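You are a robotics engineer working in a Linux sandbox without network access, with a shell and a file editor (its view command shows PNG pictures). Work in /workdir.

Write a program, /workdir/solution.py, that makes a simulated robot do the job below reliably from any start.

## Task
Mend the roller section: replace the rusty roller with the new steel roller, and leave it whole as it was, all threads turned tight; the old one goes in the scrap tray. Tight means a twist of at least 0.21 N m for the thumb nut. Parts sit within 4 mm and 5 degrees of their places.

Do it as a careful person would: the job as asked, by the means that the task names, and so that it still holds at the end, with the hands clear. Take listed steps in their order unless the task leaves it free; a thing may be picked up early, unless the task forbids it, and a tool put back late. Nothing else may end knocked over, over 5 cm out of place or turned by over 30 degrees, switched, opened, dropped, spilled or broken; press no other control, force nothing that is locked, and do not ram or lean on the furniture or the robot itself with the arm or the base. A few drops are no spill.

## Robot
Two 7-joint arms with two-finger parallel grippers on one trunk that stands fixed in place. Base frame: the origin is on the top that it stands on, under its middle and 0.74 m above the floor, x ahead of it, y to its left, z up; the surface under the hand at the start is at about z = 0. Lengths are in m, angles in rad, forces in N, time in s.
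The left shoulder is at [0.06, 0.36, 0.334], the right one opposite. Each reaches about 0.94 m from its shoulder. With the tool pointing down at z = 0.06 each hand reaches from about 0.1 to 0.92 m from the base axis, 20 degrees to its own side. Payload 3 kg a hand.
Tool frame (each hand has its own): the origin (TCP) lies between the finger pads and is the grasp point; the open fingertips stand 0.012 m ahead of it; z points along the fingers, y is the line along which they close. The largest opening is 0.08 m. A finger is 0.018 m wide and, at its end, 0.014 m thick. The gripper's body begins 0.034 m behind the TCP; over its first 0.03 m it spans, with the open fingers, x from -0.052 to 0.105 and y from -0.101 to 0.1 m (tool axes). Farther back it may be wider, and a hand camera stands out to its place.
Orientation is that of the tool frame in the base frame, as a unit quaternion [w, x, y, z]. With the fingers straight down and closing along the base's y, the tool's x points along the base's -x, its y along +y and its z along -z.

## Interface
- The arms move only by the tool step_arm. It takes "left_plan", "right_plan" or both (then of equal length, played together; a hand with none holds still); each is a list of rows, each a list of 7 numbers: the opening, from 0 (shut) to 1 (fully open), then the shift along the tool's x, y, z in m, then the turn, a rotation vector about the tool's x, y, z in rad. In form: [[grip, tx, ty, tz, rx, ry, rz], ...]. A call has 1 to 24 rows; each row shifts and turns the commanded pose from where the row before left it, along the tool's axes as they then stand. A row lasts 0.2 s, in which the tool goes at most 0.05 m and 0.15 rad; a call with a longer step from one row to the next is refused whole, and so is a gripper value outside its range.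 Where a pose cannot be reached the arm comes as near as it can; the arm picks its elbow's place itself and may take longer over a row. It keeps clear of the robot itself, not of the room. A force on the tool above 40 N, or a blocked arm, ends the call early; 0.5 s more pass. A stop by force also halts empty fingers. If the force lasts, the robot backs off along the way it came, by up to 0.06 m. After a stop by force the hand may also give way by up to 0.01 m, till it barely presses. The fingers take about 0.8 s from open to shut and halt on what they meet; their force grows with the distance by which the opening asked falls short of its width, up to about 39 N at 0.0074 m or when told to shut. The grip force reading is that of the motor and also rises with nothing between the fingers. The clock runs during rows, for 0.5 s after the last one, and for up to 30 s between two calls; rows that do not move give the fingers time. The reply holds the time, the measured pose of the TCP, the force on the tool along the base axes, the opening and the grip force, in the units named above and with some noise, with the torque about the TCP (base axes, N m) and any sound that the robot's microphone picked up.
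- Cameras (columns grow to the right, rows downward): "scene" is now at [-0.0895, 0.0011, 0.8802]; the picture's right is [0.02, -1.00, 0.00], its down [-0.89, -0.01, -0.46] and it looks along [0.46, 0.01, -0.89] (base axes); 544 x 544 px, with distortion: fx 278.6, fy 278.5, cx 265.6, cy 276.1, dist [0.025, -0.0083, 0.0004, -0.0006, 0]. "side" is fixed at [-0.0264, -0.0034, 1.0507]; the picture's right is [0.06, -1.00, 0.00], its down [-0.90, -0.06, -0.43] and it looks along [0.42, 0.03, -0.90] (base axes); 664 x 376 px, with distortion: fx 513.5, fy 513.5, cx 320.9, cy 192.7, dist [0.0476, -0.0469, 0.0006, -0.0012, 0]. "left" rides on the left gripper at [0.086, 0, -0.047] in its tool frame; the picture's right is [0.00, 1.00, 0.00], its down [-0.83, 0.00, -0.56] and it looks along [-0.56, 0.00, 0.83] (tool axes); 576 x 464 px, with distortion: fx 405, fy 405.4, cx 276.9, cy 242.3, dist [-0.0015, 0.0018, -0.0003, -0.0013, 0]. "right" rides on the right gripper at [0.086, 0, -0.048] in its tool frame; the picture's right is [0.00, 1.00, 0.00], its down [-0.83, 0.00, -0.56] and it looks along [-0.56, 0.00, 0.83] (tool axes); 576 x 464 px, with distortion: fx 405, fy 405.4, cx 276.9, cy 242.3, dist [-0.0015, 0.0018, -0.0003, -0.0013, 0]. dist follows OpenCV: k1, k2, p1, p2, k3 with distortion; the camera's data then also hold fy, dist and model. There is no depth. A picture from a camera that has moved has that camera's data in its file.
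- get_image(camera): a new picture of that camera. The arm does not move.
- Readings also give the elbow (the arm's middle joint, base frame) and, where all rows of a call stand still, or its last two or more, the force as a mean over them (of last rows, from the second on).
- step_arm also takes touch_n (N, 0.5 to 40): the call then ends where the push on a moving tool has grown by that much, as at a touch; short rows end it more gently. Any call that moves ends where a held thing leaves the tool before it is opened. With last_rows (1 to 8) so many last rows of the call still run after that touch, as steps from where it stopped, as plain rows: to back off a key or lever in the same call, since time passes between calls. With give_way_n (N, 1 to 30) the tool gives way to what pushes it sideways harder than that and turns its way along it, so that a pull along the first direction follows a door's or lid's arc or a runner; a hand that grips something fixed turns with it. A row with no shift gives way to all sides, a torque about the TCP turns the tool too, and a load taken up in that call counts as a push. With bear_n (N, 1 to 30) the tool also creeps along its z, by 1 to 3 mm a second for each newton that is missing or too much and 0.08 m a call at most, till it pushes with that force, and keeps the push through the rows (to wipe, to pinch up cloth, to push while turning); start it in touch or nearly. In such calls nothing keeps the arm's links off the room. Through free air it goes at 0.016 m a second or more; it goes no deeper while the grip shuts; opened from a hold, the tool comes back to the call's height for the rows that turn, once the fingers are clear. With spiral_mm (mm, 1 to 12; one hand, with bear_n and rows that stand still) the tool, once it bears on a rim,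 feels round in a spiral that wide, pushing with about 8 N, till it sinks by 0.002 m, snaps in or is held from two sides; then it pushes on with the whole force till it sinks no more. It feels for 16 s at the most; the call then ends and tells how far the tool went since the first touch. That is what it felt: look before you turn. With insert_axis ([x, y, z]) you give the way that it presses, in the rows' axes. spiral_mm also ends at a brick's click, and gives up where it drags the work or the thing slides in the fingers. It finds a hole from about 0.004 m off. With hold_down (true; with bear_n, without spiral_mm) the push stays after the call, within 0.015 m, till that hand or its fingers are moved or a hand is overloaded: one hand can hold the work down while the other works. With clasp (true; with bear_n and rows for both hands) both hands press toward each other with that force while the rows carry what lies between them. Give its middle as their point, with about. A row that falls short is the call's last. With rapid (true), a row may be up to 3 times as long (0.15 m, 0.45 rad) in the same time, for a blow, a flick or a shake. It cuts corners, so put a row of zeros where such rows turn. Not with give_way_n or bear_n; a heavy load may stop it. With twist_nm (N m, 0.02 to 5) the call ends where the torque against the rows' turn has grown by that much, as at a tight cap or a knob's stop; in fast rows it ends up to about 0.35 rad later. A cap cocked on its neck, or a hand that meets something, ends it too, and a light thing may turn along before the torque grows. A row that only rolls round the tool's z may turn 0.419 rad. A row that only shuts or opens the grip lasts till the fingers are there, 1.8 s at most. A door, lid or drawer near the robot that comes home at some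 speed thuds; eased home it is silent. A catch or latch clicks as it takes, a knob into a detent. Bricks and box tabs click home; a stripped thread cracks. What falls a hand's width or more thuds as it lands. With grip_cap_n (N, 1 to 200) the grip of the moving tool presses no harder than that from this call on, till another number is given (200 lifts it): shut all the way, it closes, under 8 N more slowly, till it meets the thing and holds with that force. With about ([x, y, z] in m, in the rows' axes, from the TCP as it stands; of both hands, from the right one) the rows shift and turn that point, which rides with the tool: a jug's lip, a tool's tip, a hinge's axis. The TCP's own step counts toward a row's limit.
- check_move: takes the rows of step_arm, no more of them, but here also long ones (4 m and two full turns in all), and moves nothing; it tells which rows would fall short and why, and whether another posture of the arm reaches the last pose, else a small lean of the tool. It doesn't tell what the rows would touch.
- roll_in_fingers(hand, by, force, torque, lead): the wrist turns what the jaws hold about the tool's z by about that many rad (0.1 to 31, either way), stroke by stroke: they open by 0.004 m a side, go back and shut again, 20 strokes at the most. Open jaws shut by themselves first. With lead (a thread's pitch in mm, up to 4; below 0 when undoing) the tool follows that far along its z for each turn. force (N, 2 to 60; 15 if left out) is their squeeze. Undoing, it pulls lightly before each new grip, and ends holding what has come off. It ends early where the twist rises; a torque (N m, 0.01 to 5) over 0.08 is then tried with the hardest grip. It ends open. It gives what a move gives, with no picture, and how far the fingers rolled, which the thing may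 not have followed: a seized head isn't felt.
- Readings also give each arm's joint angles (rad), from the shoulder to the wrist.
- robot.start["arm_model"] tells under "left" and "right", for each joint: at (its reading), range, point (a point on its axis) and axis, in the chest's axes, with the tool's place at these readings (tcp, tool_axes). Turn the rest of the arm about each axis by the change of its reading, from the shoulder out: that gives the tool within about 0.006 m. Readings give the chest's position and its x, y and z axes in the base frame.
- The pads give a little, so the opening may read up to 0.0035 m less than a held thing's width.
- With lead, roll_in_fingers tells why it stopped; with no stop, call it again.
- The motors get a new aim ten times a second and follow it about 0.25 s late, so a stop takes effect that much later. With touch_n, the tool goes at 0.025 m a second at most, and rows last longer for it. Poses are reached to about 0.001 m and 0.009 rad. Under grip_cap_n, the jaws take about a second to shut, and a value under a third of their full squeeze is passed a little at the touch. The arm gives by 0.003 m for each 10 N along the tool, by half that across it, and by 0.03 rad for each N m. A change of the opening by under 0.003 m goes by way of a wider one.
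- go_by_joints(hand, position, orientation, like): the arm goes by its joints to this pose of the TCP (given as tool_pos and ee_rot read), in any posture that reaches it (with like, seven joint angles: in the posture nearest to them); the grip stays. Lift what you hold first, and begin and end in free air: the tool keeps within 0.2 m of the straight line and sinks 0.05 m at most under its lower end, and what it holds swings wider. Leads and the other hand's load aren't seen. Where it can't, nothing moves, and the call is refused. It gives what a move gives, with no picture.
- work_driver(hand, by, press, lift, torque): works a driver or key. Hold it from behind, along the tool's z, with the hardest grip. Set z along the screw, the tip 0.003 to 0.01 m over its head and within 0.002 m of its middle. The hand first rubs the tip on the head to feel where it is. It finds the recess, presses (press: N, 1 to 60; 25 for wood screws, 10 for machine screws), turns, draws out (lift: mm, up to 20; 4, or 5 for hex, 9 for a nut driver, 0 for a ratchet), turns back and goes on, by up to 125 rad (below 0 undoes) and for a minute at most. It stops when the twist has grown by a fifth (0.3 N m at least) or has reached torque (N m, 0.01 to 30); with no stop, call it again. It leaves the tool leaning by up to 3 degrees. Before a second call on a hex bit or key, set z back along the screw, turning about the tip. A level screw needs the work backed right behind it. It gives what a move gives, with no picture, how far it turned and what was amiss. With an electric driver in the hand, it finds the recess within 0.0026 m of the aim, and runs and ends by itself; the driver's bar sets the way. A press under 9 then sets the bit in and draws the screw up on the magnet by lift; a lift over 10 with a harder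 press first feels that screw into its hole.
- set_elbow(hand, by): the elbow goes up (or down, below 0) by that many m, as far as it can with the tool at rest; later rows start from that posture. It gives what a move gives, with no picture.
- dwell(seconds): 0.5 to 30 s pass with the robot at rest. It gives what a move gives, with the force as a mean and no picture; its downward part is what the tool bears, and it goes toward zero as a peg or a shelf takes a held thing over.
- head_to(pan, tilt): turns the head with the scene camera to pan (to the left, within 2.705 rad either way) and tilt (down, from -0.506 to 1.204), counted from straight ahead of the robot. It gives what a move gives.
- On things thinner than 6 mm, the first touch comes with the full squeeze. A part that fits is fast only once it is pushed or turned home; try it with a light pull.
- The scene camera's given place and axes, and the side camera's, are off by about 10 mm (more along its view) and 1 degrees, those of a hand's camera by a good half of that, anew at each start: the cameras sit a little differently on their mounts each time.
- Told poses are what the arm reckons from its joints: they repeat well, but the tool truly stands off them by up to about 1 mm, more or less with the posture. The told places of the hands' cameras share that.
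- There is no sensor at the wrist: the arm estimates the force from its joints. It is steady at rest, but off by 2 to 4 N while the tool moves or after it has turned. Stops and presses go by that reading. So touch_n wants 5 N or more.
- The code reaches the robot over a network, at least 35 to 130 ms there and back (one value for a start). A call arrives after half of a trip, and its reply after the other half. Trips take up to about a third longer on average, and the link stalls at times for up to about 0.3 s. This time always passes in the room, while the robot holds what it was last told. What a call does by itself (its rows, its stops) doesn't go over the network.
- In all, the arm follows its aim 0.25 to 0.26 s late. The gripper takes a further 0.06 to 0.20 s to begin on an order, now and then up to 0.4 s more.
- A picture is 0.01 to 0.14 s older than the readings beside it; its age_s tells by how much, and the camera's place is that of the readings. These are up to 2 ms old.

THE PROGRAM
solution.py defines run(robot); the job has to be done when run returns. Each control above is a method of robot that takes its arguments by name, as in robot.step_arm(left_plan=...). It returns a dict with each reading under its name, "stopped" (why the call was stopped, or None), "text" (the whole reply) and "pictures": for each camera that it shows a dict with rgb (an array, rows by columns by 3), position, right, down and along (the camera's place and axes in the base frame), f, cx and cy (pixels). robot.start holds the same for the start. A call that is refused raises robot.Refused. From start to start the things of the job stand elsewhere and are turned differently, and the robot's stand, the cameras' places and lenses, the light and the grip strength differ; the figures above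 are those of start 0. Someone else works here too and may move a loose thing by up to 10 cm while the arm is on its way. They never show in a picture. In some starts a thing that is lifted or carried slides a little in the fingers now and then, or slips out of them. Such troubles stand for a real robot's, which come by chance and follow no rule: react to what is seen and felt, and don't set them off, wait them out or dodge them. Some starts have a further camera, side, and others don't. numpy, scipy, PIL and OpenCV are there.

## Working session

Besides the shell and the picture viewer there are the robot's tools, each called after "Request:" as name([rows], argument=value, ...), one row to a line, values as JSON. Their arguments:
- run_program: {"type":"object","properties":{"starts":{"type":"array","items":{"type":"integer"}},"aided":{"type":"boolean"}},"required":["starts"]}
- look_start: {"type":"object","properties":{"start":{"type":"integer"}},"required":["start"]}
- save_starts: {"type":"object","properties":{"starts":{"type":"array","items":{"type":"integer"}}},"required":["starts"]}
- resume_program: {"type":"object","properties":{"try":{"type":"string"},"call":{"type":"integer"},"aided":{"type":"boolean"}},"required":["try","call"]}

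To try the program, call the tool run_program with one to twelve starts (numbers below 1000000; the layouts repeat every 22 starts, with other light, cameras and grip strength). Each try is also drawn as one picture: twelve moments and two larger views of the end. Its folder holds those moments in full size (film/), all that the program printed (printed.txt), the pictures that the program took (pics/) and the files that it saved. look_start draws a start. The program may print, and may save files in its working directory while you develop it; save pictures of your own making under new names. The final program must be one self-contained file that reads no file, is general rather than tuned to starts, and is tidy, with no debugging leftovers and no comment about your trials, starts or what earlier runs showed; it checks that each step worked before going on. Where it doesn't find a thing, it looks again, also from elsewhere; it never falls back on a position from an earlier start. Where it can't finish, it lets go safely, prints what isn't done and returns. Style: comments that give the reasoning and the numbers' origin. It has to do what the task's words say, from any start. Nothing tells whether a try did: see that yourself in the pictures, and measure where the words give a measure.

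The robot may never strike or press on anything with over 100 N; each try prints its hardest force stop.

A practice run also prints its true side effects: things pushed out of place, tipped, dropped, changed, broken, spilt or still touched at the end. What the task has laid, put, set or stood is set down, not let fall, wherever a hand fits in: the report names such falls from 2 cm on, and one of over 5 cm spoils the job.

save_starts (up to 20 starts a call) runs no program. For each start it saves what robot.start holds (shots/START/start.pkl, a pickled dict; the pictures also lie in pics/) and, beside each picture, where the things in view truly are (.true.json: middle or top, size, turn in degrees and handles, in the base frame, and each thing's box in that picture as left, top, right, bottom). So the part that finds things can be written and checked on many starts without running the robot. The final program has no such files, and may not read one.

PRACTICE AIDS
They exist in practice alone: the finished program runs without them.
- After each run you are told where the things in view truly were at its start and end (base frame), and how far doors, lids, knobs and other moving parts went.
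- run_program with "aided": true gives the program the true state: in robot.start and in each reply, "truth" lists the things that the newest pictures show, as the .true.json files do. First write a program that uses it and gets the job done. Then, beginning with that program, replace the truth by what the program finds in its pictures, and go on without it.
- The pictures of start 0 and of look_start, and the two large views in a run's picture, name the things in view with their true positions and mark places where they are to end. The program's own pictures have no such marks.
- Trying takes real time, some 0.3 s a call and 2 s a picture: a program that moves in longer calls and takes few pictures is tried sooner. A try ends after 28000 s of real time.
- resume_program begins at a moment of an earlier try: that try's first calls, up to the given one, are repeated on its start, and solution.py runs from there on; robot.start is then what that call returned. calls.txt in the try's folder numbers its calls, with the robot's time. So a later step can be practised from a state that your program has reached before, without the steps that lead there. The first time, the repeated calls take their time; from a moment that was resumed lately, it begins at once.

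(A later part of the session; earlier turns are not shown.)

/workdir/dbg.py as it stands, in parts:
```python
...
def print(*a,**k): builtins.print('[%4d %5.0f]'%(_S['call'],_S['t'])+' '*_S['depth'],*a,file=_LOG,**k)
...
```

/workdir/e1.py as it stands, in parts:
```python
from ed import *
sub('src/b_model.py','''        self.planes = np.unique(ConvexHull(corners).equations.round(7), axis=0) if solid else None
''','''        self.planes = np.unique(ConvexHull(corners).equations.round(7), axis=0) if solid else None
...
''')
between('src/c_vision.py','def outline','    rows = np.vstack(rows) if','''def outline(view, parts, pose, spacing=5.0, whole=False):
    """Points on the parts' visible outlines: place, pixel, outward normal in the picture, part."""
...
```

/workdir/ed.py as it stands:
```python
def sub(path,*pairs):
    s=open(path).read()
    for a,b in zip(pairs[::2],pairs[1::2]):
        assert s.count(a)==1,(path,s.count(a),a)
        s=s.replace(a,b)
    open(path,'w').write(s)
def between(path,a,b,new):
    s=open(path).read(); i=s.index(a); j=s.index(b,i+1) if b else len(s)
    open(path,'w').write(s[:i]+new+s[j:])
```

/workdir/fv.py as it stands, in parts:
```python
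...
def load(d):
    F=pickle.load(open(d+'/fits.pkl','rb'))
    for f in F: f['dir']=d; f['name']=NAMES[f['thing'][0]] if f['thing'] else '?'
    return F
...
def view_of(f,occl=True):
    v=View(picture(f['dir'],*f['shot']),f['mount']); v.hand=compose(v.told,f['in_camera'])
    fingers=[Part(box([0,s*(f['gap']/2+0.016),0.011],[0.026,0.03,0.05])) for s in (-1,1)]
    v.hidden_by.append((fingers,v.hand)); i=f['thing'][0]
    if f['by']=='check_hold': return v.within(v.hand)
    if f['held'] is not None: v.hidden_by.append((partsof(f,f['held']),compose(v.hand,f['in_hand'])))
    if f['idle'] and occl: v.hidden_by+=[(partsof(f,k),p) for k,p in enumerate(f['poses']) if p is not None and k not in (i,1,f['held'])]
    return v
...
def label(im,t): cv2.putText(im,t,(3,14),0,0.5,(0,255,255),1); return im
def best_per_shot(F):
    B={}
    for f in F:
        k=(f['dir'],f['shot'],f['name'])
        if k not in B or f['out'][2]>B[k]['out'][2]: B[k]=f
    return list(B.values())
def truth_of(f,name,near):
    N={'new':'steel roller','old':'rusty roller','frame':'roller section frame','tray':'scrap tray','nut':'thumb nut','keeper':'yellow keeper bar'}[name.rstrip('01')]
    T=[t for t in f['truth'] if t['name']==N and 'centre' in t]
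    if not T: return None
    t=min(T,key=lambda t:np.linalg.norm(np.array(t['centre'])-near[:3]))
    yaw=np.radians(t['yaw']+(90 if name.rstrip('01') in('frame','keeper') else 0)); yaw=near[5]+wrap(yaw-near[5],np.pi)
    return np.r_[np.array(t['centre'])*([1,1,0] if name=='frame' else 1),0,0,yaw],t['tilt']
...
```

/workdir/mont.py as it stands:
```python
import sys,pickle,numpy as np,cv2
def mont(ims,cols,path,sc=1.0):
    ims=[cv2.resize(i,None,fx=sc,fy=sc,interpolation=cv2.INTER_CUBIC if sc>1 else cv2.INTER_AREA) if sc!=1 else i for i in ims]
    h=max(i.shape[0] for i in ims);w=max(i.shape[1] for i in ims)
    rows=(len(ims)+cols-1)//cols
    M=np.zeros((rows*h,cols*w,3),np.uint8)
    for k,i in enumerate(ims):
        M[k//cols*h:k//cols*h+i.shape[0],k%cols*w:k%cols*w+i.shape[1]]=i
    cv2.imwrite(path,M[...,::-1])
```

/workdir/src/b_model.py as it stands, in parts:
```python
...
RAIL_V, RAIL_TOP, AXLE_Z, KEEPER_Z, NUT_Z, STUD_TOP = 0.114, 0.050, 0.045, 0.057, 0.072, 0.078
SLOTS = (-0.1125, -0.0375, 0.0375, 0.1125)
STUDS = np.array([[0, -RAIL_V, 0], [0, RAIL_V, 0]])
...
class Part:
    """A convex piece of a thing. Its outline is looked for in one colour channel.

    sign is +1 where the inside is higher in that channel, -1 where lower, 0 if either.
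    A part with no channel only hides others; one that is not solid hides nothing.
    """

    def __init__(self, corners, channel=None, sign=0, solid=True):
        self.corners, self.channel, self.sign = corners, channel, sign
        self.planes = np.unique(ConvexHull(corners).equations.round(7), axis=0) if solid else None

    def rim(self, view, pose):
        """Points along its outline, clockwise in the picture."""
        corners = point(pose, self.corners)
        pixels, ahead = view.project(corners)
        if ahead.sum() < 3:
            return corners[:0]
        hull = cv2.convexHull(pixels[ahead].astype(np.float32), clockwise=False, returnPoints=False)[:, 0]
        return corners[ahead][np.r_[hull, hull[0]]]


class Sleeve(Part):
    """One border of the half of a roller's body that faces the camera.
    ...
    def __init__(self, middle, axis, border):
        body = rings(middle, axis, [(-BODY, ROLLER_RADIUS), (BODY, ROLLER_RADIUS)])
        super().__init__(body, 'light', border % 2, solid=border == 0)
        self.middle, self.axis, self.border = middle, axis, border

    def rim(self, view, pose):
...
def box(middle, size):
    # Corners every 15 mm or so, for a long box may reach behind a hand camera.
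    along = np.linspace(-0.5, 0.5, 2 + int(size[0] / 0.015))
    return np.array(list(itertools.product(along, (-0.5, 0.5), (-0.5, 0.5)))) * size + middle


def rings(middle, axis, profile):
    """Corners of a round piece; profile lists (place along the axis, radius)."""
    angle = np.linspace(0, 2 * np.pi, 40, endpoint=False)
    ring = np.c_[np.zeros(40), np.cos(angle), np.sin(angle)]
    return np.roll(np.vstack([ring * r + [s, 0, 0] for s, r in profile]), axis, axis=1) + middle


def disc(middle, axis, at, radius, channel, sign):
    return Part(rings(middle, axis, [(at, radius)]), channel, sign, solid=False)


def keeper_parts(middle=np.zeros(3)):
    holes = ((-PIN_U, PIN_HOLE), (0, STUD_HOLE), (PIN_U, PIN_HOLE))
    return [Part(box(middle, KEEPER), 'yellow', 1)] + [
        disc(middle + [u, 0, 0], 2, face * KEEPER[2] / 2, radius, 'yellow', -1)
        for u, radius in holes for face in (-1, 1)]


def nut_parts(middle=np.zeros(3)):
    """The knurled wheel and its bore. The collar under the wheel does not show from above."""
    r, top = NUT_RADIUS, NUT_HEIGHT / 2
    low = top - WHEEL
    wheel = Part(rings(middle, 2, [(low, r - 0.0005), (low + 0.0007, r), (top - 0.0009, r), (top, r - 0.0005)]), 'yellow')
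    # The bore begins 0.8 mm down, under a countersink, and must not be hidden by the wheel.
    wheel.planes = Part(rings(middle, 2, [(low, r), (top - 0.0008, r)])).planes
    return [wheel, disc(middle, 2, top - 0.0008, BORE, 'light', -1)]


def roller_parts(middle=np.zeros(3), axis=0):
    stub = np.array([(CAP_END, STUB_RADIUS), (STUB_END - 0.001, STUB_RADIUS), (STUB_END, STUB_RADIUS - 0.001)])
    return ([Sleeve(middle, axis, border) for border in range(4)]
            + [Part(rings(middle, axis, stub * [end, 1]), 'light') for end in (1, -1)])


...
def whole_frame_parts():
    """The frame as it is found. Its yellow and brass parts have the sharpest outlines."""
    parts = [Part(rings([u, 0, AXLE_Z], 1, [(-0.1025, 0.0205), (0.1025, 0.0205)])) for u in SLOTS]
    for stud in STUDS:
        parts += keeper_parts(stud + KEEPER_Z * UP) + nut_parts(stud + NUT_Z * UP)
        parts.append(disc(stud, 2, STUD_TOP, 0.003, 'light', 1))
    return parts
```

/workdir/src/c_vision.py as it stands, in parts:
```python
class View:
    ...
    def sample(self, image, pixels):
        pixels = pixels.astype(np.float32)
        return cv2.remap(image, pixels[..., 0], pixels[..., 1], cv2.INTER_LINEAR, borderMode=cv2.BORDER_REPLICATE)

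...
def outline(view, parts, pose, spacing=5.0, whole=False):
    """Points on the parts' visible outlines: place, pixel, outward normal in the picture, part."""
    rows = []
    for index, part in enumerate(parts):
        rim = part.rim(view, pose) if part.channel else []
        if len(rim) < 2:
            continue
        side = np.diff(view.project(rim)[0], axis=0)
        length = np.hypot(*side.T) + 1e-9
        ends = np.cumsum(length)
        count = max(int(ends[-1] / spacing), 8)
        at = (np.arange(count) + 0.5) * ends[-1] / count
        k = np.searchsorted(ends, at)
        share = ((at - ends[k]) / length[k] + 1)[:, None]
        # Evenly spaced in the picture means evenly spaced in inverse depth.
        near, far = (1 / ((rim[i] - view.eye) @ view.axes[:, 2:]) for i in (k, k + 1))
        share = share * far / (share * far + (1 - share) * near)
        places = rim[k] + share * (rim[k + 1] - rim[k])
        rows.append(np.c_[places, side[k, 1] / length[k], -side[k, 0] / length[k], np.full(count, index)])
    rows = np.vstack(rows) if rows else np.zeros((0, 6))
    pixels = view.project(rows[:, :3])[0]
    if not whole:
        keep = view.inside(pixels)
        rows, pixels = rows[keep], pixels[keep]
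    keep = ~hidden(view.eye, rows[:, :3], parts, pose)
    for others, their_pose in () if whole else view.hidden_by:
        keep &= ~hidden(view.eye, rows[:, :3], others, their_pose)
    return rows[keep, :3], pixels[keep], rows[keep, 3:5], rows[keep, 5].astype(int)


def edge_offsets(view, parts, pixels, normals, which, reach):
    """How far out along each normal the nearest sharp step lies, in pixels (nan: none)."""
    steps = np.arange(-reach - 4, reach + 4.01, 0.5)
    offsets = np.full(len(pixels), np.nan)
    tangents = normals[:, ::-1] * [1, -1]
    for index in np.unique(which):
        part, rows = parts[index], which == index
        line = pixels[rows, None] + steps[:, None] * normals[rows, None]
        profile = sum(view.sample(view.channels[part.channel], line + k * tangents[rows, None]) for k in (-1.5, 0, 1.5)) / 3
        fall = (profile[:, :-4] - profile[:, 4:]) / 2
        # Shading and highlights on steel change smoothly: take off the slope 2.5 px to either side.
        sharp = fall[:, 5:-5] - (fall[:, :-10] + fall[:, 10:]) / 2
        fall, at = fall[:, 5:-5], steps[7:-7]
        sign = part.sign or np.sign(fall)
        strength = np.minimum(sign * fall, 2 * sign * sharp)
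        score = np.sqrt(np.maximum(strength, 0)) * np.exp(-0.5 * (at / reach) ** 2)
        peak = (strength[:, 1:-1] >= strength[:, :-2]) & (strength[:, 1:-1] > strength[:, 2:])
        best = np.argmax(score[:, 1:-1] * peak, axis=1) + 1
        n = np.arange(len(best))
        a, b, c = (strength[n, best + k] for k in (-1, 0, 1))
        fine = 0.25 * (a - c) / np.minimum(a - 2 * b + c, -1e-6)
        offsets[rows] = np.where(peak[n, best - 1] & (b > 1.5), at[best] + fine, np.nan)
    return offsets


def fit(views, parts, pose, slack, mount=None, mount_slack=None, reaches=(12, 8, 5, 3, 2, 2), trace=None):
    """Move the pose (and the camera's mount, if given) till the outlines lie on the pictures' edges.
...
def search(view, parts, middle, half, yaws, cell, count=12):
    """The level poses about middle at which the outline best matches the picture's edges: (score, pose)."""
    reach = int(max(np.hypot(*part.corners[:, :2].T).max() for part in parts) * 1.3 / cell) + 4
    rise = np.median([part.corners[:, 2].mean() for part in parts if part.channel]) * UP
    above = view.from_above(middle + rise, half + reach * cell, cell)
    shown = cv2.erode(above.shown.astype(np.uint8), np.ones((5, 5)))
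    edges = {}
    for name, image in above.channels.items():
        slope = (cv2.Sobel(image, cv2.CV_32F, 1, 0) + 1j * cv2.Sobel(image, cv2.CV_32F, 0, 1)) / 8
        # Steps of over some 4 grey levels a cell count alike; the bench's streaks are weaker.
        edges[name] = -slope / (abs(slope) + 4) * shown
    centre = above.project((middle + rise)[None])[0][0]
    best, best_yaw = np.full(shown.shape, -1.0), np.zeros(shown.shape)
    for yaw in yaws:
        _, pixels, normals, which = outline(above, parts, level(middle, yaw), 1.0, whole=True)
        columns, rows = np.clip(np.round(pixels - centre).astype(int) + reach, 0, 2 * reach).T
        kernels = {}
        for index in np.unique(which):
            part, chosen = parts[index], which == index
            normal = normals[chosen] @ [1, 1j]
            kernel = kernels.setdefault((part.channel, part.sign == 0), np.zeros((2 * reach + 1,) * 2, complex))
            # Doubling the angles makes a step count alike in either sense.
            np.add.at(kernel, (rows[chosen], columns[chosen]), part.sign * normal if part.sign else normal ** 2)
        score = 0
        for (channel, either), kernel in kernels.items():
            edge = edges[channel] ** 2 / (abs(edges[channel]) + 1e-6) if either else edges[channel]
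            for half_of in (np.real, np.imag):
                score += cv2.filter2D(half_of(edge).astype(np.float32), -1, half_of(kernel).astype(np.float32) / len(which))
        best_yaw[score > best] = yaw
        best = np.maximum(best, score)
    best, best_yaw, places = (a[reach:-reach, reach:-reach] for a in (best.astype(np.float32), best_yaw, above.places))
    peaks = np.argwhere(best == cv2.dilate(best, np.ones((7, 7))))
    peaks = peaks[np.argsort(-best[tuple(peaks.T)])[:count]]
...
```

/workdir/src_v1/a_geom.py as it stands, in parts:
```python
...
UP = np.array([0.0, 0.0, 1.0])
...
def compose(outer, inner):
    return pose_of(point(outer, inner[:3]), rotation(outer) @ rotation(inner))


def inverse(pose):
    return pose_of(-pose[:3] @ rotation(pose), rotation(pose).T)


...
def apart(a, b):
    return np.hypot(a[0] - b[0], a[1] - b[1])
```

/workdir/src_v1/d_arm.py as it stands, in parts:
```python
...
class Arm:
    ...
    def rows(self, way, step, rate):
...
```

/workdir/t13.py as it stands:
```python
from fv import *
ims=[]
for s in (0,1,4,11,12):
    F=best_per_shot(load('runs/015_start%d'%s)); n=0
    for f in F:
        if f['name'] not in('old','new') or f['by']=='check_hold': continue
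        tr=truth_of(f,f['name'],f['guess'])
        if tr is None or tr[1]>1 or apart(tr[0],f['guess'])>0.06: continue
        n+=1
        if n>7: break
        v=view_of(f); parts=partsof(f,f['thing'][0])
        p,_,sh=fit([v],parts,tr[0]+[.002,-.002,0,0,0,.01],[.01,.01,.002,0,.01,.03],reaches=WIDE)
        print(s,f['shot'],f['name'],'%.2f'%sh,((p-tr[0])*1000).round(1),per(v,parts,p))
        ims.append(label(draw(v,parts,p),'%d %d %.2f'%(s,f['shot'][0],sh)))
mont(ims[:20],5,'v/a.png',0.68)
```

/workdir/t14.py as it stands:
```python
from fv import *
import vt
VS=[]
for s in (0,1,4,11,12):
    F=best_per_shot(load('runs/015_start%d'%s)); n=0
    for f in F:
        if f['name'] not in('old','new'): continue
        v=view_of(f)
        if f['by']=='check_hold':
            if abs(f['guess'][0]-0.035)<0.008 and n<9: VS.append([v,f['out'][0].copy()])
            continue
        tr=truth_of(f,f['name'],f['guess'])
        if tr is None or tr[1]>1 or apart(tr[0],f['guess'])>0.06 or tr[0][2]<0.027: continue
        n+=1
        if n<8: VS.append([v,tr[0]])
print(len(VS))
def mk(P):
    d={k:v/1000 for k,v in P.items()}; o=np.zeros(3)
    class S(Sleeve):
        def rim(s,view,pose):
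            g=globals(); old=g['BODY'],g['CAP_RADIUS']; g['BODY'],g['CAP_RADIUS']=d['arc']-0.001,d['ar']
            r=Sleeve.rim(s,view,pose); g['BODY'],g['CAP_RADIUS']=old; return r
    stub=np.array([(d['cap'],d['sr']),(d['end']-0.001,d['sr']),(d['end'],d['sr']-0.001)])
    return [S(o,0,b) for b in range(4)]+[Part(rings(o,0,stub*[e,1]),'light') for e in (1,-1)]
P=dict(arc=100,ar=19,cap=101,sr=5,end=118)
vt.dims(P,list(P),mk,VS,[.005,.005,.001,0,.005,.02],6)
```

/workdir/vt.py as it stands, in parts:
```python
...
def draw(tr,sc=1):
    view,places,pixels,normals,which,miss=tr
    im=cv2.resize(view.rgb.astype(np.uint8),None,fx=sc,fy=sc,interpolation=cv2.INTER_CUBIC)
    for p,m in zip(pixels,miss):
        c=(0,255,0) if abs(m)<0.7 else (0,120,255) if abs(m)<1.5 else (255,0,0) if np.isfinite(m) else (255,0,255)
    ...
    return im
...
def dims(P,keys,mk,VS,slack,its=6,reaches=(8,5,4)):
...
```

```bash
cd /workdir; python3 - <<'E'
from ed import *
sub('src/b_model.py','''Its outline is looked for in one colour channel.

    sign is +1 where the inside is higher in that channel,''','''Its outline is looked for in the named colour channels.

    sign is +1 where the inside is higher in them,''',
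"def __init__(self, corners, channel=None, sign=0, solid=True):\n        self.corners, self.channel, self.sign = corners, channel, sign",
"def __init__(self, corners, channels='', sign=0, solid=True):\n        self.corners, self.channels, self.sign = corners, channels.split(), sign",
"super().__init__(body, 'light', border % 2","super().__init__(body, 'light red', border % 2",
"stub * [end, 1]), 'light')","stub * [end, 1]), 'light red')",
"def disc(middle, axis, at, radius, channel, sign):\n    return Part(rings(middle, axis, [(at, radius)]), channel, sign, solid=False)",
"def disc(middle, at, radius, channels, sign):\n    return Part(rings(middle, 2, [(at, radius)]), channels, sign, solid=False)",
"disc(middle + [u, 0, 0], 2, face","disc(middle + [u, 0, 0], face","disc(middle, 2, top","disc(middle, top","disc(stud, 2, STUD_TOP","disc(stud, STUD_TOP")
sub('src/c_vision.py',"if part.channel else []","if part.channels else []","for part in parts if part.channel])","for part in parts if part.channels])")
between('src/c_vision.py',"        profile = sum(view.sample","        score = np.sqrt(np.max",'''        profile = np.array([sum(view.sample(view.channels[name], line + k * tangents[rows, None]) for k in (-1.5, 0, 1.5)) / 3
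                            for name in part.channels])
        fall = (profile[..., :-4] - profile[..., 4:]) / 2
        # Shading and highlights on steel change smoothly: take off the slope 2.5 px to either side.
        sharp = fall[..., 5:-5] - (fall[..., :-10] + fall[..., 10:]) / 2
        fall, at = fall[..., 5:-5], steps[7:-7]
        sign = part.sign or np.sign(fall)
        strength = np.minimum(sign * fall, 2 * sign * sharp).max(axis=0)
''')
between('src/c_vision.py',"            kernel = kernels.setdefault","        score = 0\n",'''            for name in part.channels:
                kernel = kernels.setdefault((name, part.sign == 0), np.zeros((2 * reach + 1,) * 2, complex))
                # Doubling the angles makes a step count alike in either sense.
                np.add.at(kernel, (rows[chosen], columns[chosen]), part.sign * normal if part.sign else normal ** 2)
''')
sub('t14.py',"g=globals();","g=Sleeve.rim.__globals__;","'light') for e","'light red') for e")
E
python3 t13.py | awk '{print $1,$2,$4,$5,$(NF-5),$(NF-4),$(NF-3),$(NF-2),$(NF-1),$NF}' ; python3 t14.py
```

```text
0 (262, old 0.94 0:63/63 1:17/17 2:63/63 3:10/10 4:7/13 5:1/1
0 (265, old 0.96 -0.2 2.1] 0:72/72 1:39/39 2:71/71 4:37/44
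0 (291, old 0.90 0:66/66 1:16/16 2:67/67 3:6/11 4:15/25 5:4/4
0 (294, old 0.91 0:75/76 1:15/17 2:80/80 3:15/16 4:8/12 5:8/11
0 (304, new 0.86 0:33/67 1:13/13 2:66/67 3:14/14 4:10/10 5:11/11
0 (307, new 0.93 0.9 0. -3.5 3.7] 0:90/92 2:81/91
0 (373, new 0.89 0:62/62 1:10/10 2:62/62 3:11/16 4:2/2 5:5/11
1 (251, old 0.94 0:57/63 1:17/17 2:55/63 3:9/10 4:11/11 5:1/1
1 (254, old 0.95 -1.7 1.6] 0:71/73 1:39/39 2:73/73 4:34/42
1 (276, old 0.85 0:66/66 1:16/16 2:67/67 3:6/11 4:13/25 5:4/4
1 (289, new 0.93 0:66/75 1:11/13 2:71/72 3:13/13 4:5/5 5:10/11
1 (313, new 0.96 -0.2 -7.7] 0:40/40 2:40/40 3:31/31 5:34/40
1 (329, new 0.87 0:57/65 1:11/11 2:64/65 3:15/15 4:3/5 5:16/24
1 (332, new 0.96 6. ] 0:77/77 2:78/78 3:37/37 5:26/32
4 (245, old 0.97 0:64/64 1:11/11 2:65/65 3:15/15 4:3/4 5:21/23
4 (248, old 0.94 -2.1 0.1] 0:64/70 2:70/70 3:35/36 5:43/48
4 (274, old 0.88 0:60/60 1:13/16 2:58/60 3:9/10 4:6/15 5:1/1
4 (277, old 0.90 -0.9 4.3] 0:63/63 2:60/61 3:4/10 5:3/3
4 (283, old 0.97 0.5 3.9] 0:58/59 2:55/57 3:10/11 5:4/4
4 (286, old 0.88 0:62/62 1:17/17 2:59/60 3:8/11 4:6/15 5:2/2
4 (289, old 0.91 -0. 5.6] 0:74/74 2:56/56 3:13/15 5:3/7
11 (296, old 0.92 0:61/61 1:17/17 2:61/61 3:10/10 4:6/15 5:1/1
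11 (299, old 0.96 3. 6.1] 0:65/68 1:36/37 2:68/68 4:50/55
11 (612, old 0.85 -6.6] 0:42/46 1:15/15 2:44/45 3:6/7 4:8/21
11 (624, old 0.84 0:61/62 1:12/16 2:64/64 3:5/12 4:16/24 5:2/2
11 (700, old 0.83 0:58/58 1:11/15 2:59/60 3:5/11 4:12/22 5:3/3
11 (768, old 0.87 0:65/65 1:11/12 2:44/64 3:12/14 4:11/12 5:7/8
11 (1048, old 0.95 0:64/64 1:12/13 2:62/63 3:11/13 4:11/11 5:9/10
12 (258, old 0.92 0:70/70 1:14/14 2:67/71 3:15/15 4:9/12 5:7/11
12 (261, old 0.91 -1.1 1.4] 0:76/77 2:77/77 3:39/39 5:19/34
12 (287, old 0.91 0:63/65 1:16/17 2:64/65 3:10/11 4:3/7 5:1/1
12 (295, old 0.90 0:60/61 1:15/16 2:58/59 3:6/10 4:7/10 5:3/3
12 (298, old 0.95 0.2 15.1] 0:60/60 2:62/62 3:9/11 5:3/4
12 (304, old 0.97 0.2 15.4] 0:59/59 2:56/56 3:10/12 5:4/4
12 (307, old 0.95 -1.5 17.4] 0:16/17 1:30/31 2:79/84 4:22/22
29
0.911 {'arc': 100.16, 'ar': 19.01, 'cap': 101.2, 'sr': 5.0, 'end': 118.13}
0.914 {'arc': 100.27, 'ar': 19.01, 'cap': 101.31, 'sr': 5.0, 'end': 118.24}
0.912 {'arc': 100.33, 'ar': 19.01, 'cap': 101.38, 'sr': 5.0, 'end': 118.31}
0.913 {'arc': 100.22, 'ar': 19.03, 'cap': 101.26, 'sr': 5.01, 'end': 118.2}
0.913 {'arc': 100.18, 'ar': 19.03, 'cap': 101.21, 'sr': 5.02, 'end': 118.15}
0.913 {'arc': 100.15, 'ar': 19.03, 'cap': 101.19, 'sr': 5.02, 'end': 118.12}
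```

```bash
cd /workdir; cat > t15.py <<'E'
from fv import *
import vt
VS=[]
for s in (0,1,4,11,12,19):
    F=best_per_shot(load('runs/015_start%d'%s)); n=0
    for f in F:
        if f['name'] not in('old','new') or not f['idle'] or f['by']=='check_hold': continue
        fr=truth_of(f,'frame',f['poses'][0])
        if fr is None or apart(f['guess'],fr[0])>0.06: continue
        n+=1
        if n>6: break
        v=view_of(f,False); VS.append([v,fr[0],f])
print(len(VS))
def mk(P):
    d={k:v/1000 for k,v in P.items()}
    parts=[Part(rings([u,0,AXLE_Z],1,[(-.101,.0205),(.101,.0205)])) for u in SLOTS]
    for stud in STUDS:
        parts+=[Part(rings(stud,2,[(d['top'],d['sr']),(STUD_TOP-.001,d['sr']),(STUD_TOP,d['st'])]),'light',1), disc(stud,STUD_TOP,d['st'],'light',0)]
        parts+=[Part(rings(stud+[u,0,0],2,[(d['top'],d['pr']),(d['p1'],d['pr']),(d['p2'],d['pt'])]),'light',1) for u in (-d['pu'],d['pu'])]
        parts.append(Part(box(stud*d['v']/RAIL_V+d['top']/2*UP,[d['L'],d['W'],d['top']]),'light',-1))
    return parts
P=dict(top=50,sr=4,st=3,pr=3,p1=60,p2=62,pt=2,pu=136,v=114,L=300,W=22)
TR=vt.dims(P,['top','sr','st','pr','p1','p2','pt','L','W'],mk,VS,[.002,.002,.0005,.001,.001,.01],8)
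ims=[label(draw(v,mk(P),p),'%s %d'%(f['dir'][-2:],f['shot'][0])) for v,p,f in VS]
mont(ims[::3][:9],3,'v/a.png',1.0)
E
python3 t15.py
```

```text
18
0.447 {'top': 49.9, 'sr': 3.97, 'st': 3.05, 'pr': 2.65, 'p1': 59.42, 'p2': 61.36, 'pt': 1.69, 'pu': 136.0, 'v': 114.0, 'L': 300.09, 'W': 21.69}
0.462 {'top': 49.84, 'sr': 3.93, 'st': 3.03, 'pr': 2.51, 'p1': 59.24, 'p2': 61.28, 'pt': 1.45, 'pu': 136.0, 'v': 114.0, 'L': 300.17, 'W': 21.5}
0.456 {'top': 49.76, 'sr': 3.89, 'st': 3.0, 'pr': 2.38, 'p1': 59.24, 'p2': 61.12, 'pt': 1.13, 'pu': 136.0, 'v': 114.0, 'L': 300.21, 'W': 21.42}
0.458 {'top': 49.71, 'sr': 3.87, 'st': 2.99, 'pr': 2.27, 'p1': 59.04, 'p2': 61.27, 'pt': 1.08, 'pu': 136.0, 'v': 114.0, 'L': 300.27, 'W': 21.34}
0.456 {'top': 49.79, 'sr': 3.89, 'st': 2.96, 'pr': 2.46, 'p1': 58.87, 'p2': 61.39, 'pt': 1.1, 'pu': 136.0, 'v': 114.0, 'L': 300.09, 'W': 21.34}
0.459 {'top': 49.8, 'sr': 3.91, 'st': 2.95, 'pr': 2.57, 'p1': 58.79, 'p2': 61.49, 'pt': 1.15, 'pu': 136.0, 'v': 114.0, 'L': 300.05, 'W': 21.36}
0.456 {'top': 49.81, 'sr': 3.94, 'st': 2.96, 'pr': 2.67, 'p1': 58.81, 'p2': 61.54, 'pt': 1.12, 'pu': 136.0, 'v': 114.0, 'L': 300.03, 'W': 21.37}
0.457 {'top': 49.82, 'sr': 3.94, 'st': 2.96, 'pr': 2.74, 'p1': 58.7, 'p2': 61.59, 'pt': 1.12, 'pu': 136.0, 'v': 114.0, 'L': 300.02, 'W': 21.39}
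```

View /workdir/v/a.png

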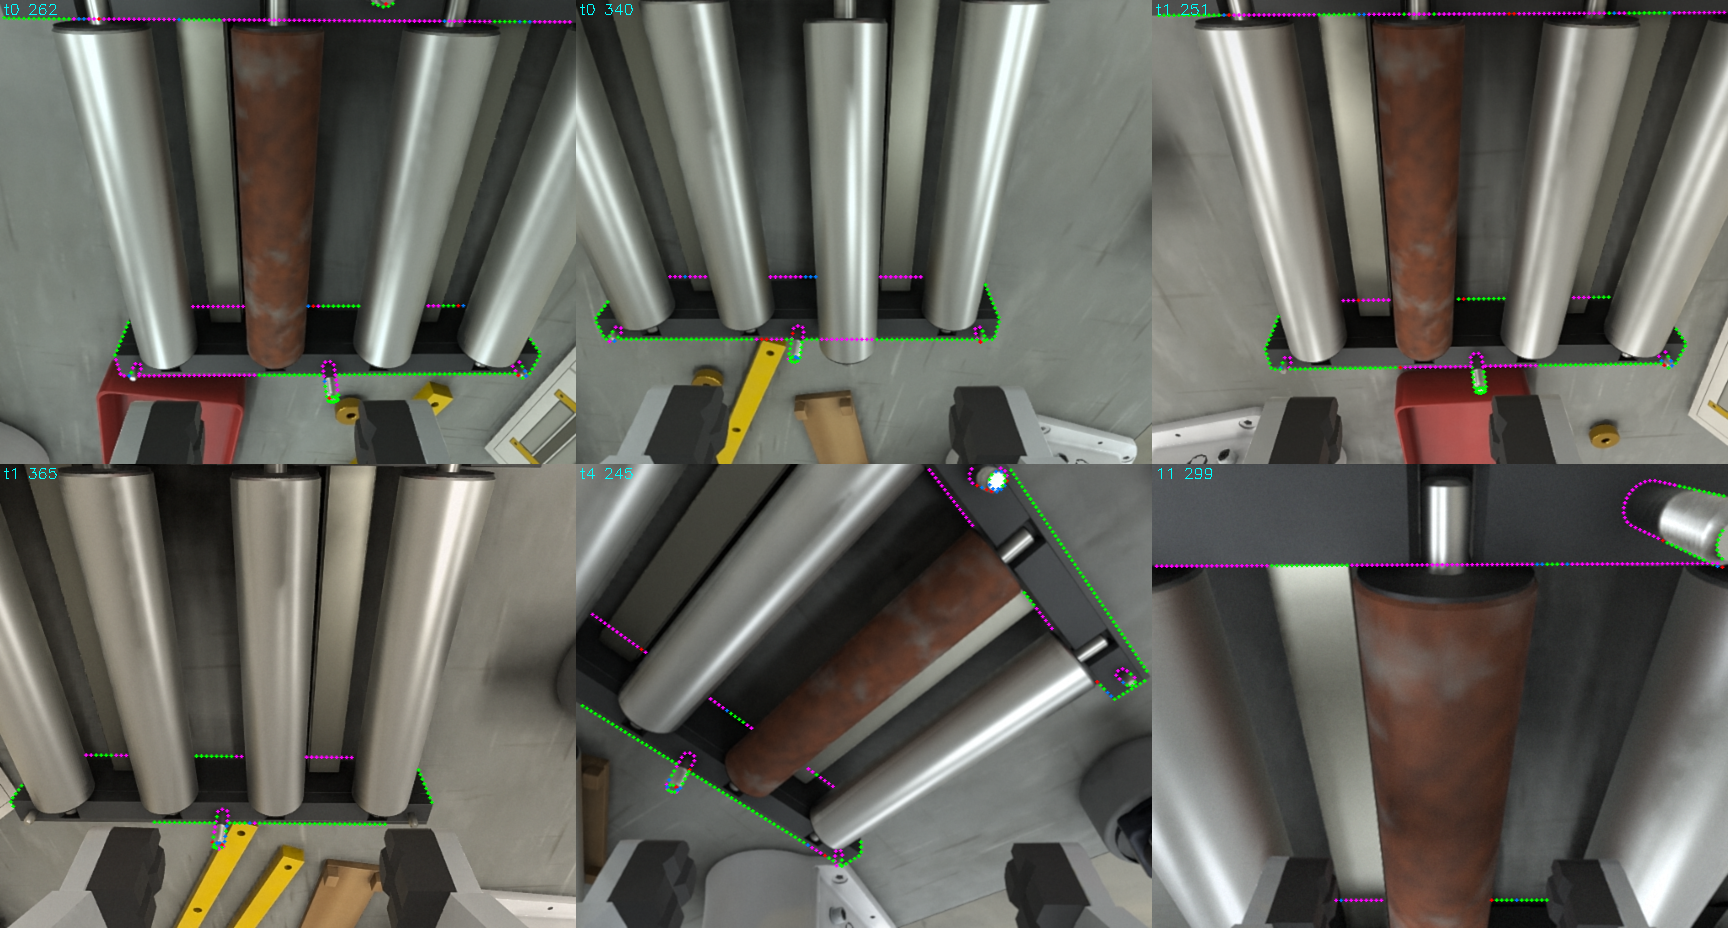

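```bash
cd /workdir; cat > t16.py <<'E'
from fv import *
for s in (19,0,11):
    d='runs/015_start%d'%s; F=[f for f in load(d) if f['by']=='calibrate']
    for side in ('left','right'):
        G=[f for f in F if f['shot'][1]==side][:6]
        frame,mount,sh=G[-1]['out']; tr=truth_of(G[-1],'frame',frame)[0]
        print(s,side,'share %.2f'%sh,'frame err',((frame-tr)*1000).round(1),'mount',(mount*1000).round(1))
        for f in G:
            f=dict(f,mount=mount); v=view_of(f)
            p,_,q=fit([v],whole_frame_parts(),frame,[.005,.005,.005,.02,.02,.02],reaches=(8,5,3,2,2))
            p2,_,q2=fit([v],whole_frame_parts(),frame,[.005,.005,.0005,.001,.001,.02],reaches=(8,5,3,2,2))
            print('   hand',(compose(inverse(frame),v.hand)[[0,1,2,5]]).round(2),'%.2f'%q,((p-tr)*1000).round(1),'%.2f'%q2,((p2-tr)*1000).round(1)[[0,1,2,5]])
E
python3 t16.py
```

```text
19 left share 0.91 frame err [-2.  -0.2 -0.2  1.4  1.3 13.6] mount [ 1.8  1.8 -5.6  0.5 13.3 -4.6]
   hand [-0.02  0.    0.32 -0.02] 0.95 [-2.  -0.2 -0.4  1.   4.3 12.8] 0.96 [-2.  -0.2 -0.3 12.8]
   hand [-0.   -0.1   0.19 -1.58] 0.94 [-1.9 -1.  -1.4 -0.3 -4.7 18.3] 0.98 [-2.  -0.3 -0.2 14.5]
   hand [ 0.   -0.09  0.17  3.14] 0.82 [-4.5 -1.1 -4.2 -6.8 10.9 14.2] 0.81 [-2.1  0.2 -0.3 16.1]
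   hand [ 0.   -0.06  0.2   0.7 ] 0.93 [-2.2 -0.2  0.1  2.4  3.7 14. ] 0.93 [-2.2 -0.2 -0.  13.8]
   hand [-0.   -0.11  0.13 -0.  ] 0.95 [-2.1 -0.5  0.1  1.5 -0.  16. ] 0.95 [-2.1 -0.5 -0.  15.9]
   hand [ 0.   -0.11  0.11  0.01] 0.97 [-2.4 -0.1  0.   0.3 -1.8 15.9] 0.96 [-2.5 -0.1 -0.  15.8]
19 right share 0.94 frame err [-0.6 -1.   0.2 -1.5  0.8 -4.9] mount [ 2.3 -1.7  9.9 -0.7  4.6  9.4]
   hand [-0.02 -0.02  0.32  0.02] 0.96 [-0.4 -0.9 -0.1  1.4  2.3 -3. ] 0.95 [-0.4 -1.   0.  -3.4]
   hand [-0.    0.09  0.19  1.58] 0.96 [-0.8 -0.3 -1.5  4.4 11.1  0.9] 0.96 [-0.9 -1.3  0.1 -6.1]
   hand [ 0.    0.09  0.17 -2.63] 0.92 [-0.1 -1.1  0.9 -5.2  0.3 -4.2] 0.83 [-0.3 -1.   0.3 -4.3]
   hand [ 0.    0.06  0.2  -1.19] 0.92 [-0.6 -1.6 -0.3 -6.2 -0.2 -4.1] 0.92 [-0.9 -1.2  0.3 -4.7]
   hand [0.   0.11 0.13 0.5 ] 0.93 [-1.  -0.7 -0.4  6.7 -1.  -5.5] 0.93 [-0.8 -1.1  0.2 -4.9]
   hand [0.   0.11 0.11 0.5 ] 0.94 [-0.7 -0.7 -0.4  9.6 -0.9 -5.3] 0.95 [-0.3 -1.1  0.4 -4.6]
0 left share 0.88 frame err [0.7 0.5 0.1 0.3 0.2 1.7] mount [-1.8 -2.   3.4  3.7 11.   0.3]
   hand [-0.02  0.    0.32  0.01] 0.95 [0.5 0.5 0.  0.3 1.5 2.9] 0.94 [0.5 0.5 0.  2.9]
   hand [-0.   -0.09  0.19 -1.57] 0.86 [ 1.1 -1.  -1.8 -0.9  0.1  3.1] 0.96 [ 0.9  0.2 -0.   3.1]
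   hand [-0.   -0.09  0.17  3.13] 0.80 [-3.4 -1.2 -4.9 -2.8 16.2 -0.2] 0.76 [0.5 0.8 0.1 3.7]
   hand [ 0.   -0.06  0.2   0.71] 0.95 [ 0.4  0.4  0.3 -0.4  0.9  2.1] 0.95 [0.5 0.4 0.2 2.1]
   hand [ 0.   -0.11  0.13  0.01] 0.95 [ 0.7  0.1  0.3  0.5 -0.6  3.5] 0.95 [0.7 0.1 0.2 3.5]
   hand [ 0.   -0.11  0.11 -0.  ] 0.95 [ 0.5  0.6  0.1  0.7 -1.4  2.9] 0.96 [0.4 0.6 0.  2.9]
0 right share 0.94 frame err [ 0.8  2.  -0.1  1.   0.3 10.5] mount [  2.1  -0.1   1.6   0.9   9.2 -10.8]
   hand [-0.02  0.01  0.32 -0.03] 0.95 [ 0.9  1.7 -0.5  0.8 -0.5 11.1] 0.94 [ 0.8  1.7 -0.4 11.1]
   hand [0.   0.09 0.19 1.55] 0.91 [ 0.8  3.5 -1.7  3.7  9.3 16.9] 0.97 [ 0.8  2.4 -0.1 10.6]
   hand [0.   0.09 0.17 3.13] 0.82 [ 0.6  2.  -0.5  2.7 -0.5  9.7] 0.81 [ 0.8  1.9 -0.2  9.9]
   hand [-0.    0.06  0.2  -0.72] 0.93 [ 0.6  2.2  0.1  3.7 -1.2 11.5] 0.93 [ 0.8  2.1 -0.  11.4]
   hand [-0.    0.11  0.13 -0.01] 0.95 [ 0.8  2.   0.2  0.6 -1.7 10.2] 0.95 [ 0.8  2.  -0.  10.1]
   hand [ 0.    0.11  0.12 -0.01] 0.96 [ 0.9  1.7 -0.1 -0.5 -2.4  9.8] 0.96 [ 0.6  1.8 -0.3  9.9]
11 left share 0.94 frame err [ 0.2 -0.7 -0.   0.4  0.5  6.3] mount [-3.2 -3.7 -3.9 -0.7 -3.1 -5. ]
   hand [-0.02  0.    0.32  0.01] 0.94 [ 0.3 -0.7 -0.1  0.1  1.6  6. ] 0.94 [ 0.4 -0.7 -0.1  6.1]
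   hand [ 0.01 -0.09  0.19 -1.57] 0.95 [ 0.3 -1.1 -0.6 -1.3 -0.7  6.8] 0.95 [ 0.3 -0.8 -0.2  6.1]
   hand [-0.   -0.09  0.17  3.14] 0.80 [-5.7 -1.8 -6.7 -2.8 19.7  1.6] 0.80 [ 0.2 -0.7 -0.   6.6]
   hand [ 0.   -0.06  0.2   0.7 ] 0.94 [ 0.1 -0.6  0.1  0.6  1.7  5.5] 0.95 [ 0.2 -0.6  0.   5.4]
   hand [-0.   -0.11  0.13 -0.01] 0.95 [-0.2 -0.6  0.  -0.5 -0.4  6.2] 0.95 [-0.1 -0.6  0.   6.2]
   hand [-0.   -0.11  0.11  0.  ] 0.96 [ 0.2 -0.6  0.3  1.1 -1.   6.5] 0.97 [ 0.2 -0.7  0.1  6.5]
11 right share 0.96 frame err [ 1.5 -1.   0.2 -0.6  0.2 11.8] mount [-4.2  0.3  7.3  3.7  4.4 -0.1]
   hand [-0.01 -0.01  0.32  0.01] 0.95 [ 1.3 -1.   0.3  1.7  1.3 11.4] 0.94 [ 1.3 -1.   0.3 11.2]
   hand [-0.    0.09  0.19  1.57] 0.91 [ 1.5  0.4 -2.   3.3  9.7 16.8] 0.97 [ 1.4 -0.9  0.  10.5]
   hand [0.   0.09 0.17 3.13] 0.93 [ 0.4 -0.1 -2.3  6.5  3.3 12.8] 0.90 [ 1.5 -0.9 -0.1 12.4]
   hand [ 0.    0.06  0.2  -0.7 ] 0.95 [ 1.5 -0.8  0.5  3.4 -1.5 12.6] 0.96 [ 1.7 -1.   0.2 12.3]
   hand [-0.    0.11  0.13  0.  ] 0.95 [ 1.4 -0.9  0.5 -1.  -0.5 11.7] 0.95 [ 1.5 -0.9  0.3 11.7]
   hand [-0.    0.11  0.11  0.  ] 0.98 [ 1.3 -1.   0.3 -0.3 -1.  12.2] 0.97 [ 1.3 -1.   0.3 12.2]
```

```bash
cd /workdir; awk -v a=282 -v b=345 '{n=substr($0,2,4)+0} n>=a&&n<=b' runs/015_start11/log.txt | cut -c1-150 | head -50; echo; grep -E "grasp|Trouble" runs/015_start19/log.txt | cut -c1-140 | head -20; cat lay.py; python3 lay.py 2>/dev/null | head -30
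```

```text
[ 282   449]    unreachable left [ 0.298 -0.431  0.195  0.     0.    -2.357]
[ 283   449]    unreachable left [ 0.312 -0.465  0.195  0.     0.    -3.143]
[ 284   449]    unreachable left [ 0.312 -0.465  0.195  0.     0.    -3.143]
[ 285   449]    unreachable left [ 0.312 -0.465  0.195  0.     0.    -3.143]
[ 286   449]    unreachable left [ 0.298 -0.499  0.195  0.     0.    -3.928]
[ 287   449]    unreachable left [ 0.298 -0.499  0.195  0.     0.    -3.928]
[ 288   449]    unreachable left [ 0.298 -0.499  0.195  0.     0.    -3.928]
[ 289   449]    unreachable left [ 0.265 -0.417  0.195  0.     0.    -1.572]
[ 290   449]    unreachable left [ 0.265 -0.417  0.195  0.     0.    -1.572]
[ 293   459]   measure scrap tray 1.00 [ 0.2655 -0.4644  0.0192 -0.0002  0.0003  1.5692] d [ 1.1  0.8  0.   0.  -0.2 -0.5] ERR [ 0.5  0.6 -0.8] -0.1 t
[ 296   463]   measure rusty roller 0.79 [ 0.2722 -0.1395  0.0462  0.0005 -0.0018  1.4554] d [ 0.2 -0.1  1.2  0.  -1.4  0.5] ERR [ 0.2 -0.5  1.2] 0.4 
[ 299   465]    measure rusty roller 0.82 [ 0.2725 -0.1378  0.0451  0.0005 -0.0051  1.456 ] d [ 0.4  1.6 -1.1 -0.  -3.2  0.6] ERR [0.5 1.2 0.1] 0.4 ti
[ 313   478]   grasp rusty roller [ 0.2767 -0.1033  0.0502 -0.0058  0.0025 -1.6868] hold 0.035 gap 0.0397 F 33.0
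[ 316   482]   check_hold  rusty roller True 0.31 [ 36.7   0.1  -3.7   0.  -25.9  -1.6] ERR [ 1.1 -0.2  1.6] 0.3 tilt 0 | 0:95/203 1:1/123 2:18/44
[ 317   482]    unreachable left [ 0.266 -0.413  0.029  0.     0.026 -1.571]
[ 318   482]    unreachable left [ 0.266 -0.413  0.029  0.     0.026 -1.571]
[ 319   482]    unreachable left [ 0.266 -0.413  0.029  0.     0.026 -1.571]
[ 320   482]    unreachable left [ 0.265 -0.428  0.029  0.     0.026 -1.571]
[ 321   482]    unreachable left [ 0.265 -0.428  0.029  0.     0.026 -1.571]
[ 322   482]    unreachable left [ 0.265 -0.428  0.029  0.     0.026 -1.571]
[ 323   482]    unreachable left [ 0.266 -0.486  0.029  0.     0.026 -4.712]
[ 324   482]    unreachable left [ 0.266 -0.486  0.029  0.     0.026 -4.712]
[ 325   482]    unreachable left [ 0.266 -0.486  0.029  0.     0.026 -4.712]
[ 326   482]    unreachable left [ 0.266 -0.501  0.029  0.     0.026 -4.712]
[ 327   482]    unreachable left [ 0.266 -0.501  0.029  0.     0.026 -4.712]
[ 328   482]    unreachable left [ 0.266 -0.501  0.029  0.     0.026 -4.712]
[ 328   482] Trouble: the left arm does not reach there.
[ 328   482] recover  left
[ 329   484] scrap rusty roller left
[ 331   485]   check_hold  rusty roller True 0.33 [36.8  0.1 -5.1  0.  -4.1 -0.8] ERR [ 0.4 -1.1 -0.1] 0.2 tilt 0 | 0:94/186 1:12/121 2:13/58
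[ 335   498]    stop: stopped in row 14 (left hand): the force on the tool changed by as much as was asked; the  z 0.0291 F [-0.3, -0.8, -3.7] grip 0.
[ 338   502]    unreachable left [ 0.29  -0.424  0.178  0.     0.    -2.363]
[ 339   502]    unreachable left [ 0.29  -0.424  0.178  0.     0.    -2.363]
[ 340   502]    unreachable left [ 0.29  -0.424  0.178  0.     0.    -2.363]
[ 341   502]    unreachable left [ 0.3   -0.448  0.178  0.     0.    -3.148]
[ 342   502]    unreachable left [ 0.3   -0.448  0.178  0.     0.    -3.148]
[ 343   502]    unreachable left [ 0.3   -0.448  0.178  0.     0.    -3.148]
[ 344   502]    unreachable left [ 0.29  -0.473  0.178  0.     0.    -3.933]
[ 345   502]    unreachable left [ 0.29  -0.473  0.178  0.     0.    -3.933]

[  77   146]   grasp thumb nut [ 0.2397 -0.0484  0.0813 -0.0006 -0.0028 -1.1533] hold 0.0 gap 0.0285 F 42.0
[ 137   256]   grasp keeper [ 0.2466 -0.0491  0.065   0.      0.      0.106 ] hold -0.007 gap 0.0215 F 42.8
[ 144   271] Trouble: the keeper did not touch down.
[ 185   333]   grasp thumb nut [ 0.2192  0.1754  0.0814 -0.0016  0.0012  1.287 ] hold 0.0 gap 0.0287 F 42.3
[ 186   335] Trouble: the right arm fell short.
[ 218   393] Trouble: the right arm stopped in row 19 (right hand): the force on the tool passed its limit at 40 N (the readings are from af
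[ 320   578] Trouble: the right arm stopped in row 21 (right hand): the force on the tool passed its limit at 49 N (the readings are from af
[ 540   818] Trouble: the thumb nut was not found.
[ 700  1055] Trouble: the thumb nut was not found.
import json,glob,pickle,numpy as np
def things(s):
    th={}
    for f in glob.glob(f'shots/{s}/pics/*.true.json'):
        for t in json.load(open(f))['things']:
            if 'centre' in t: th[(t['name'],tuple(t['centre']))]=t
    return list(th.values())
def layout(s):
    T=things(s)+ (things(s+22) if s+22<40 else [])
    g=lambda n:[t for t in T if t['name']==n]
    fr=g('roller section frame'); tr=[t for t in T if 'tray' in t['name']]
    nw=[t for t in g('steel roller') if t['centre'][2]<0.04]
    return fr[0] if fr else None,tr[0] if tr else None,nw[0] if nw else None,T
if __name__=='__main__':
    for s in range(22):
        fr,tr,nw,T=layout(s)
        st=pickle.load(open(f'shots/{s}/start.pkl','rb'))
        f=lambda t: None if t is None else (t['centre'],t['yaw'])
        print(s,'F',f(fr),'T',f(tr),'N',f(nw),st['chest position'],np.round(st['arm_model']['left']['point'][1],3))
    print(sorted({t['name'] for s in range(40) for t in things(s)}))
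0 F ([0.354, 0.014, 0.039], -80.0) T ([0.265, -0.315, 0.02], -90.0) N ([0.273, 0.345, 0.028], -71.0) [-0.0002, 0.0, 0.3339] [0.06 0.36 0.  ]
1 F ([0.283, -0.036, 0.039], -94.0) T ([0.265, -0.365, 0.02], -90.0) N ([0.202, 0.291, 0.028], -104.0) [-0.0, -0.0, 0.334] [0.06 0.36 0.  ]
2 F ([0.224, -0.025, 0.039], -84.0) T ([0.265, -0.365, 0.02], -90.0) N ([0.343, 0.295, 0.028], -64.0) [0.0, -0.0, 0.3341] [0.06 0.36 0.  ]
3 F ([0.285, 0.085, 0.039], -84.0) T ([0.313, -0.144, 0.02], 0.0) N ([0.357, 0.388, 0.028], -74.0) [-0.0001, -0.0, 0.334] [0.06 0.36 0.  ]
4 F ([0.276, 0.13, 0.039], -81.0) T None N ([0.256, 0.428, 0.028], -56.0) [-0.0, -0.0001, 0.3341] [0.06 0.36 0.  ]
5 F ([0.385, 0.057, 0.039], -102.0) T ([0.265, -0.265, 0.02], -90.0) N ([0.32, 0.354, 0.028], -66.0) [0.0001, -0.0001, 0.334] [0.06 0.36 0.  ]
6 F ([0.341, -0.013, 0.039], -89.0) T ([0.265, -0.365, 0.02], -90.0) N ([0.245, 0.268, 0.028], -69.0) [-0.0001, -0.0002, 0.3339] [0.06 0.36 0.  ]
7 F ([0.266, -0.049, 0.039], -78.0) T ([0.265, -0.365, 0.02], -90.0) N ([0.331, 0.275, 0.028], -77.0) [0.0001, -0.0, 0.334] [0.06 0.36 0.  ]
8 F ([0.298, 0.003, 0.039], -77.0) T ([0.265, -0.365, 0.02], -90.0) N ([0.402, 0.345, 0.02], 93.0) [0.0001, -0.0001, 0.3341] [0.06 0.36 0.  ]
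9 F ([0.279, 0.081, 0.039], -86.0) T ([0.265, -0.265, 0.02], -90.0) N ([0.346, 0.383, 0.028], -76.0) [-0.0, 0.0, 0.334] [0.06 0.36 0.  ]
10 F ([0.282, 0.038, 0.039], -90.0) T ([0.265, -0.265, 0.02], -90.0) N ([0.386, 0.326, 0.02], 97.0) [-0.0, -0.0002, 0.334] [0.06 0.36 0.  ]
11 F ([0.309, -0.143, 0.039], -97.0) T ([0.265, -0.465, 0.02], -90.0) N ([0.176, 0.14, 0.028], -95.0) [-0.0, 0.0001, 0.334] [0.06 0.36 0.  ]
12 F ([0.311, 0.15, 0.039], -80.0) T ([0.265, -0.165, 0.02], -90.0) N ([0.422, 0.457, 0.02], 115.0) [-0.0001, 0.0, 0.3339] [0.06 0.36 0.  ]
13 F ([0.362, 0.07, 0.039], -88.0) T None N ([0.22, 0.329, 0.028], -125.0) [0.0001, -0.0, 0.334] [0.06 0.36 0.  ]
14 F ([0.376, -0.003, 0.039], -90.0) T ([0.265, -0.365, 0.02], -90.0) N ([0.205, 0.283, 0.028], -102.0) [0.0, -0.0001, 0.3343] [0.06 0.36 0.  ]
15 F ([0.336, -0.126, 0.039], -89.0) T ([0.265, -0.465, 0.02], -90.0) N ([0.174, 0.175, 0.02], 87.0) [0.0001, 0.0001, 0.3341] [0.06 0.36 0.  ]
16 F ([0.251, 0.037, 0.039], -89.0) T ([0.265, -0.265, 0.02], -90.0) N ([0.417, 0.256, 0.02], -12.0) [-0.0002, 0.0002, 0.3339] [0.06 0.36 0.  ]
17 F ([0.282, -0.134, 0.039], -88.0) T ([0.265, -0.465, 0.02], -90.0) N ([0.158, 0.145, 0.028], -120.0) [-0.0, -0.0, 0.3341] [0.06 0.36 0.  ]
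18 F ([0.317, -0.029, 0.039], -95.0) T ([0.265, -0.365, 0.02], -90.0) N ([0.265, 0.29, 0.028], -74.0) [0.0001, -0.0001, 0.3341] [0.06 0.36 0.  ]
19 F ([0.23, 0.064, 0.039], -85.0) T None N ([0.455, 0.361, 0.02], 43.0) [0.0, 0.0001, 0.3342] [0.06 0.36 0.  ]
20 F ([0.344, 0.066, 0.039], -94.0) T None N ([0.398, 0.338, 0.02], -116.0) [0.0001, 0.0001, 0.334] [0.06 0.36 0.  ]
21 F ([0.394, -0.027, 0.039], -91.0) T ([0.265, -0.365, 0.02], -90.0) N ([0.136, 0.16, 0.02], -90.0) [-0.0, -0.0001, 0.334] [0.06 0.36 0.  ]
['leaflet', 'roller cradle', 'roller section frame', 'rusty roller', 'safety goggles', 'scrap tray', 'steel roller', 'thumb nut', 'tool box', 'tool box lid', 'yellow keeper bar']
```

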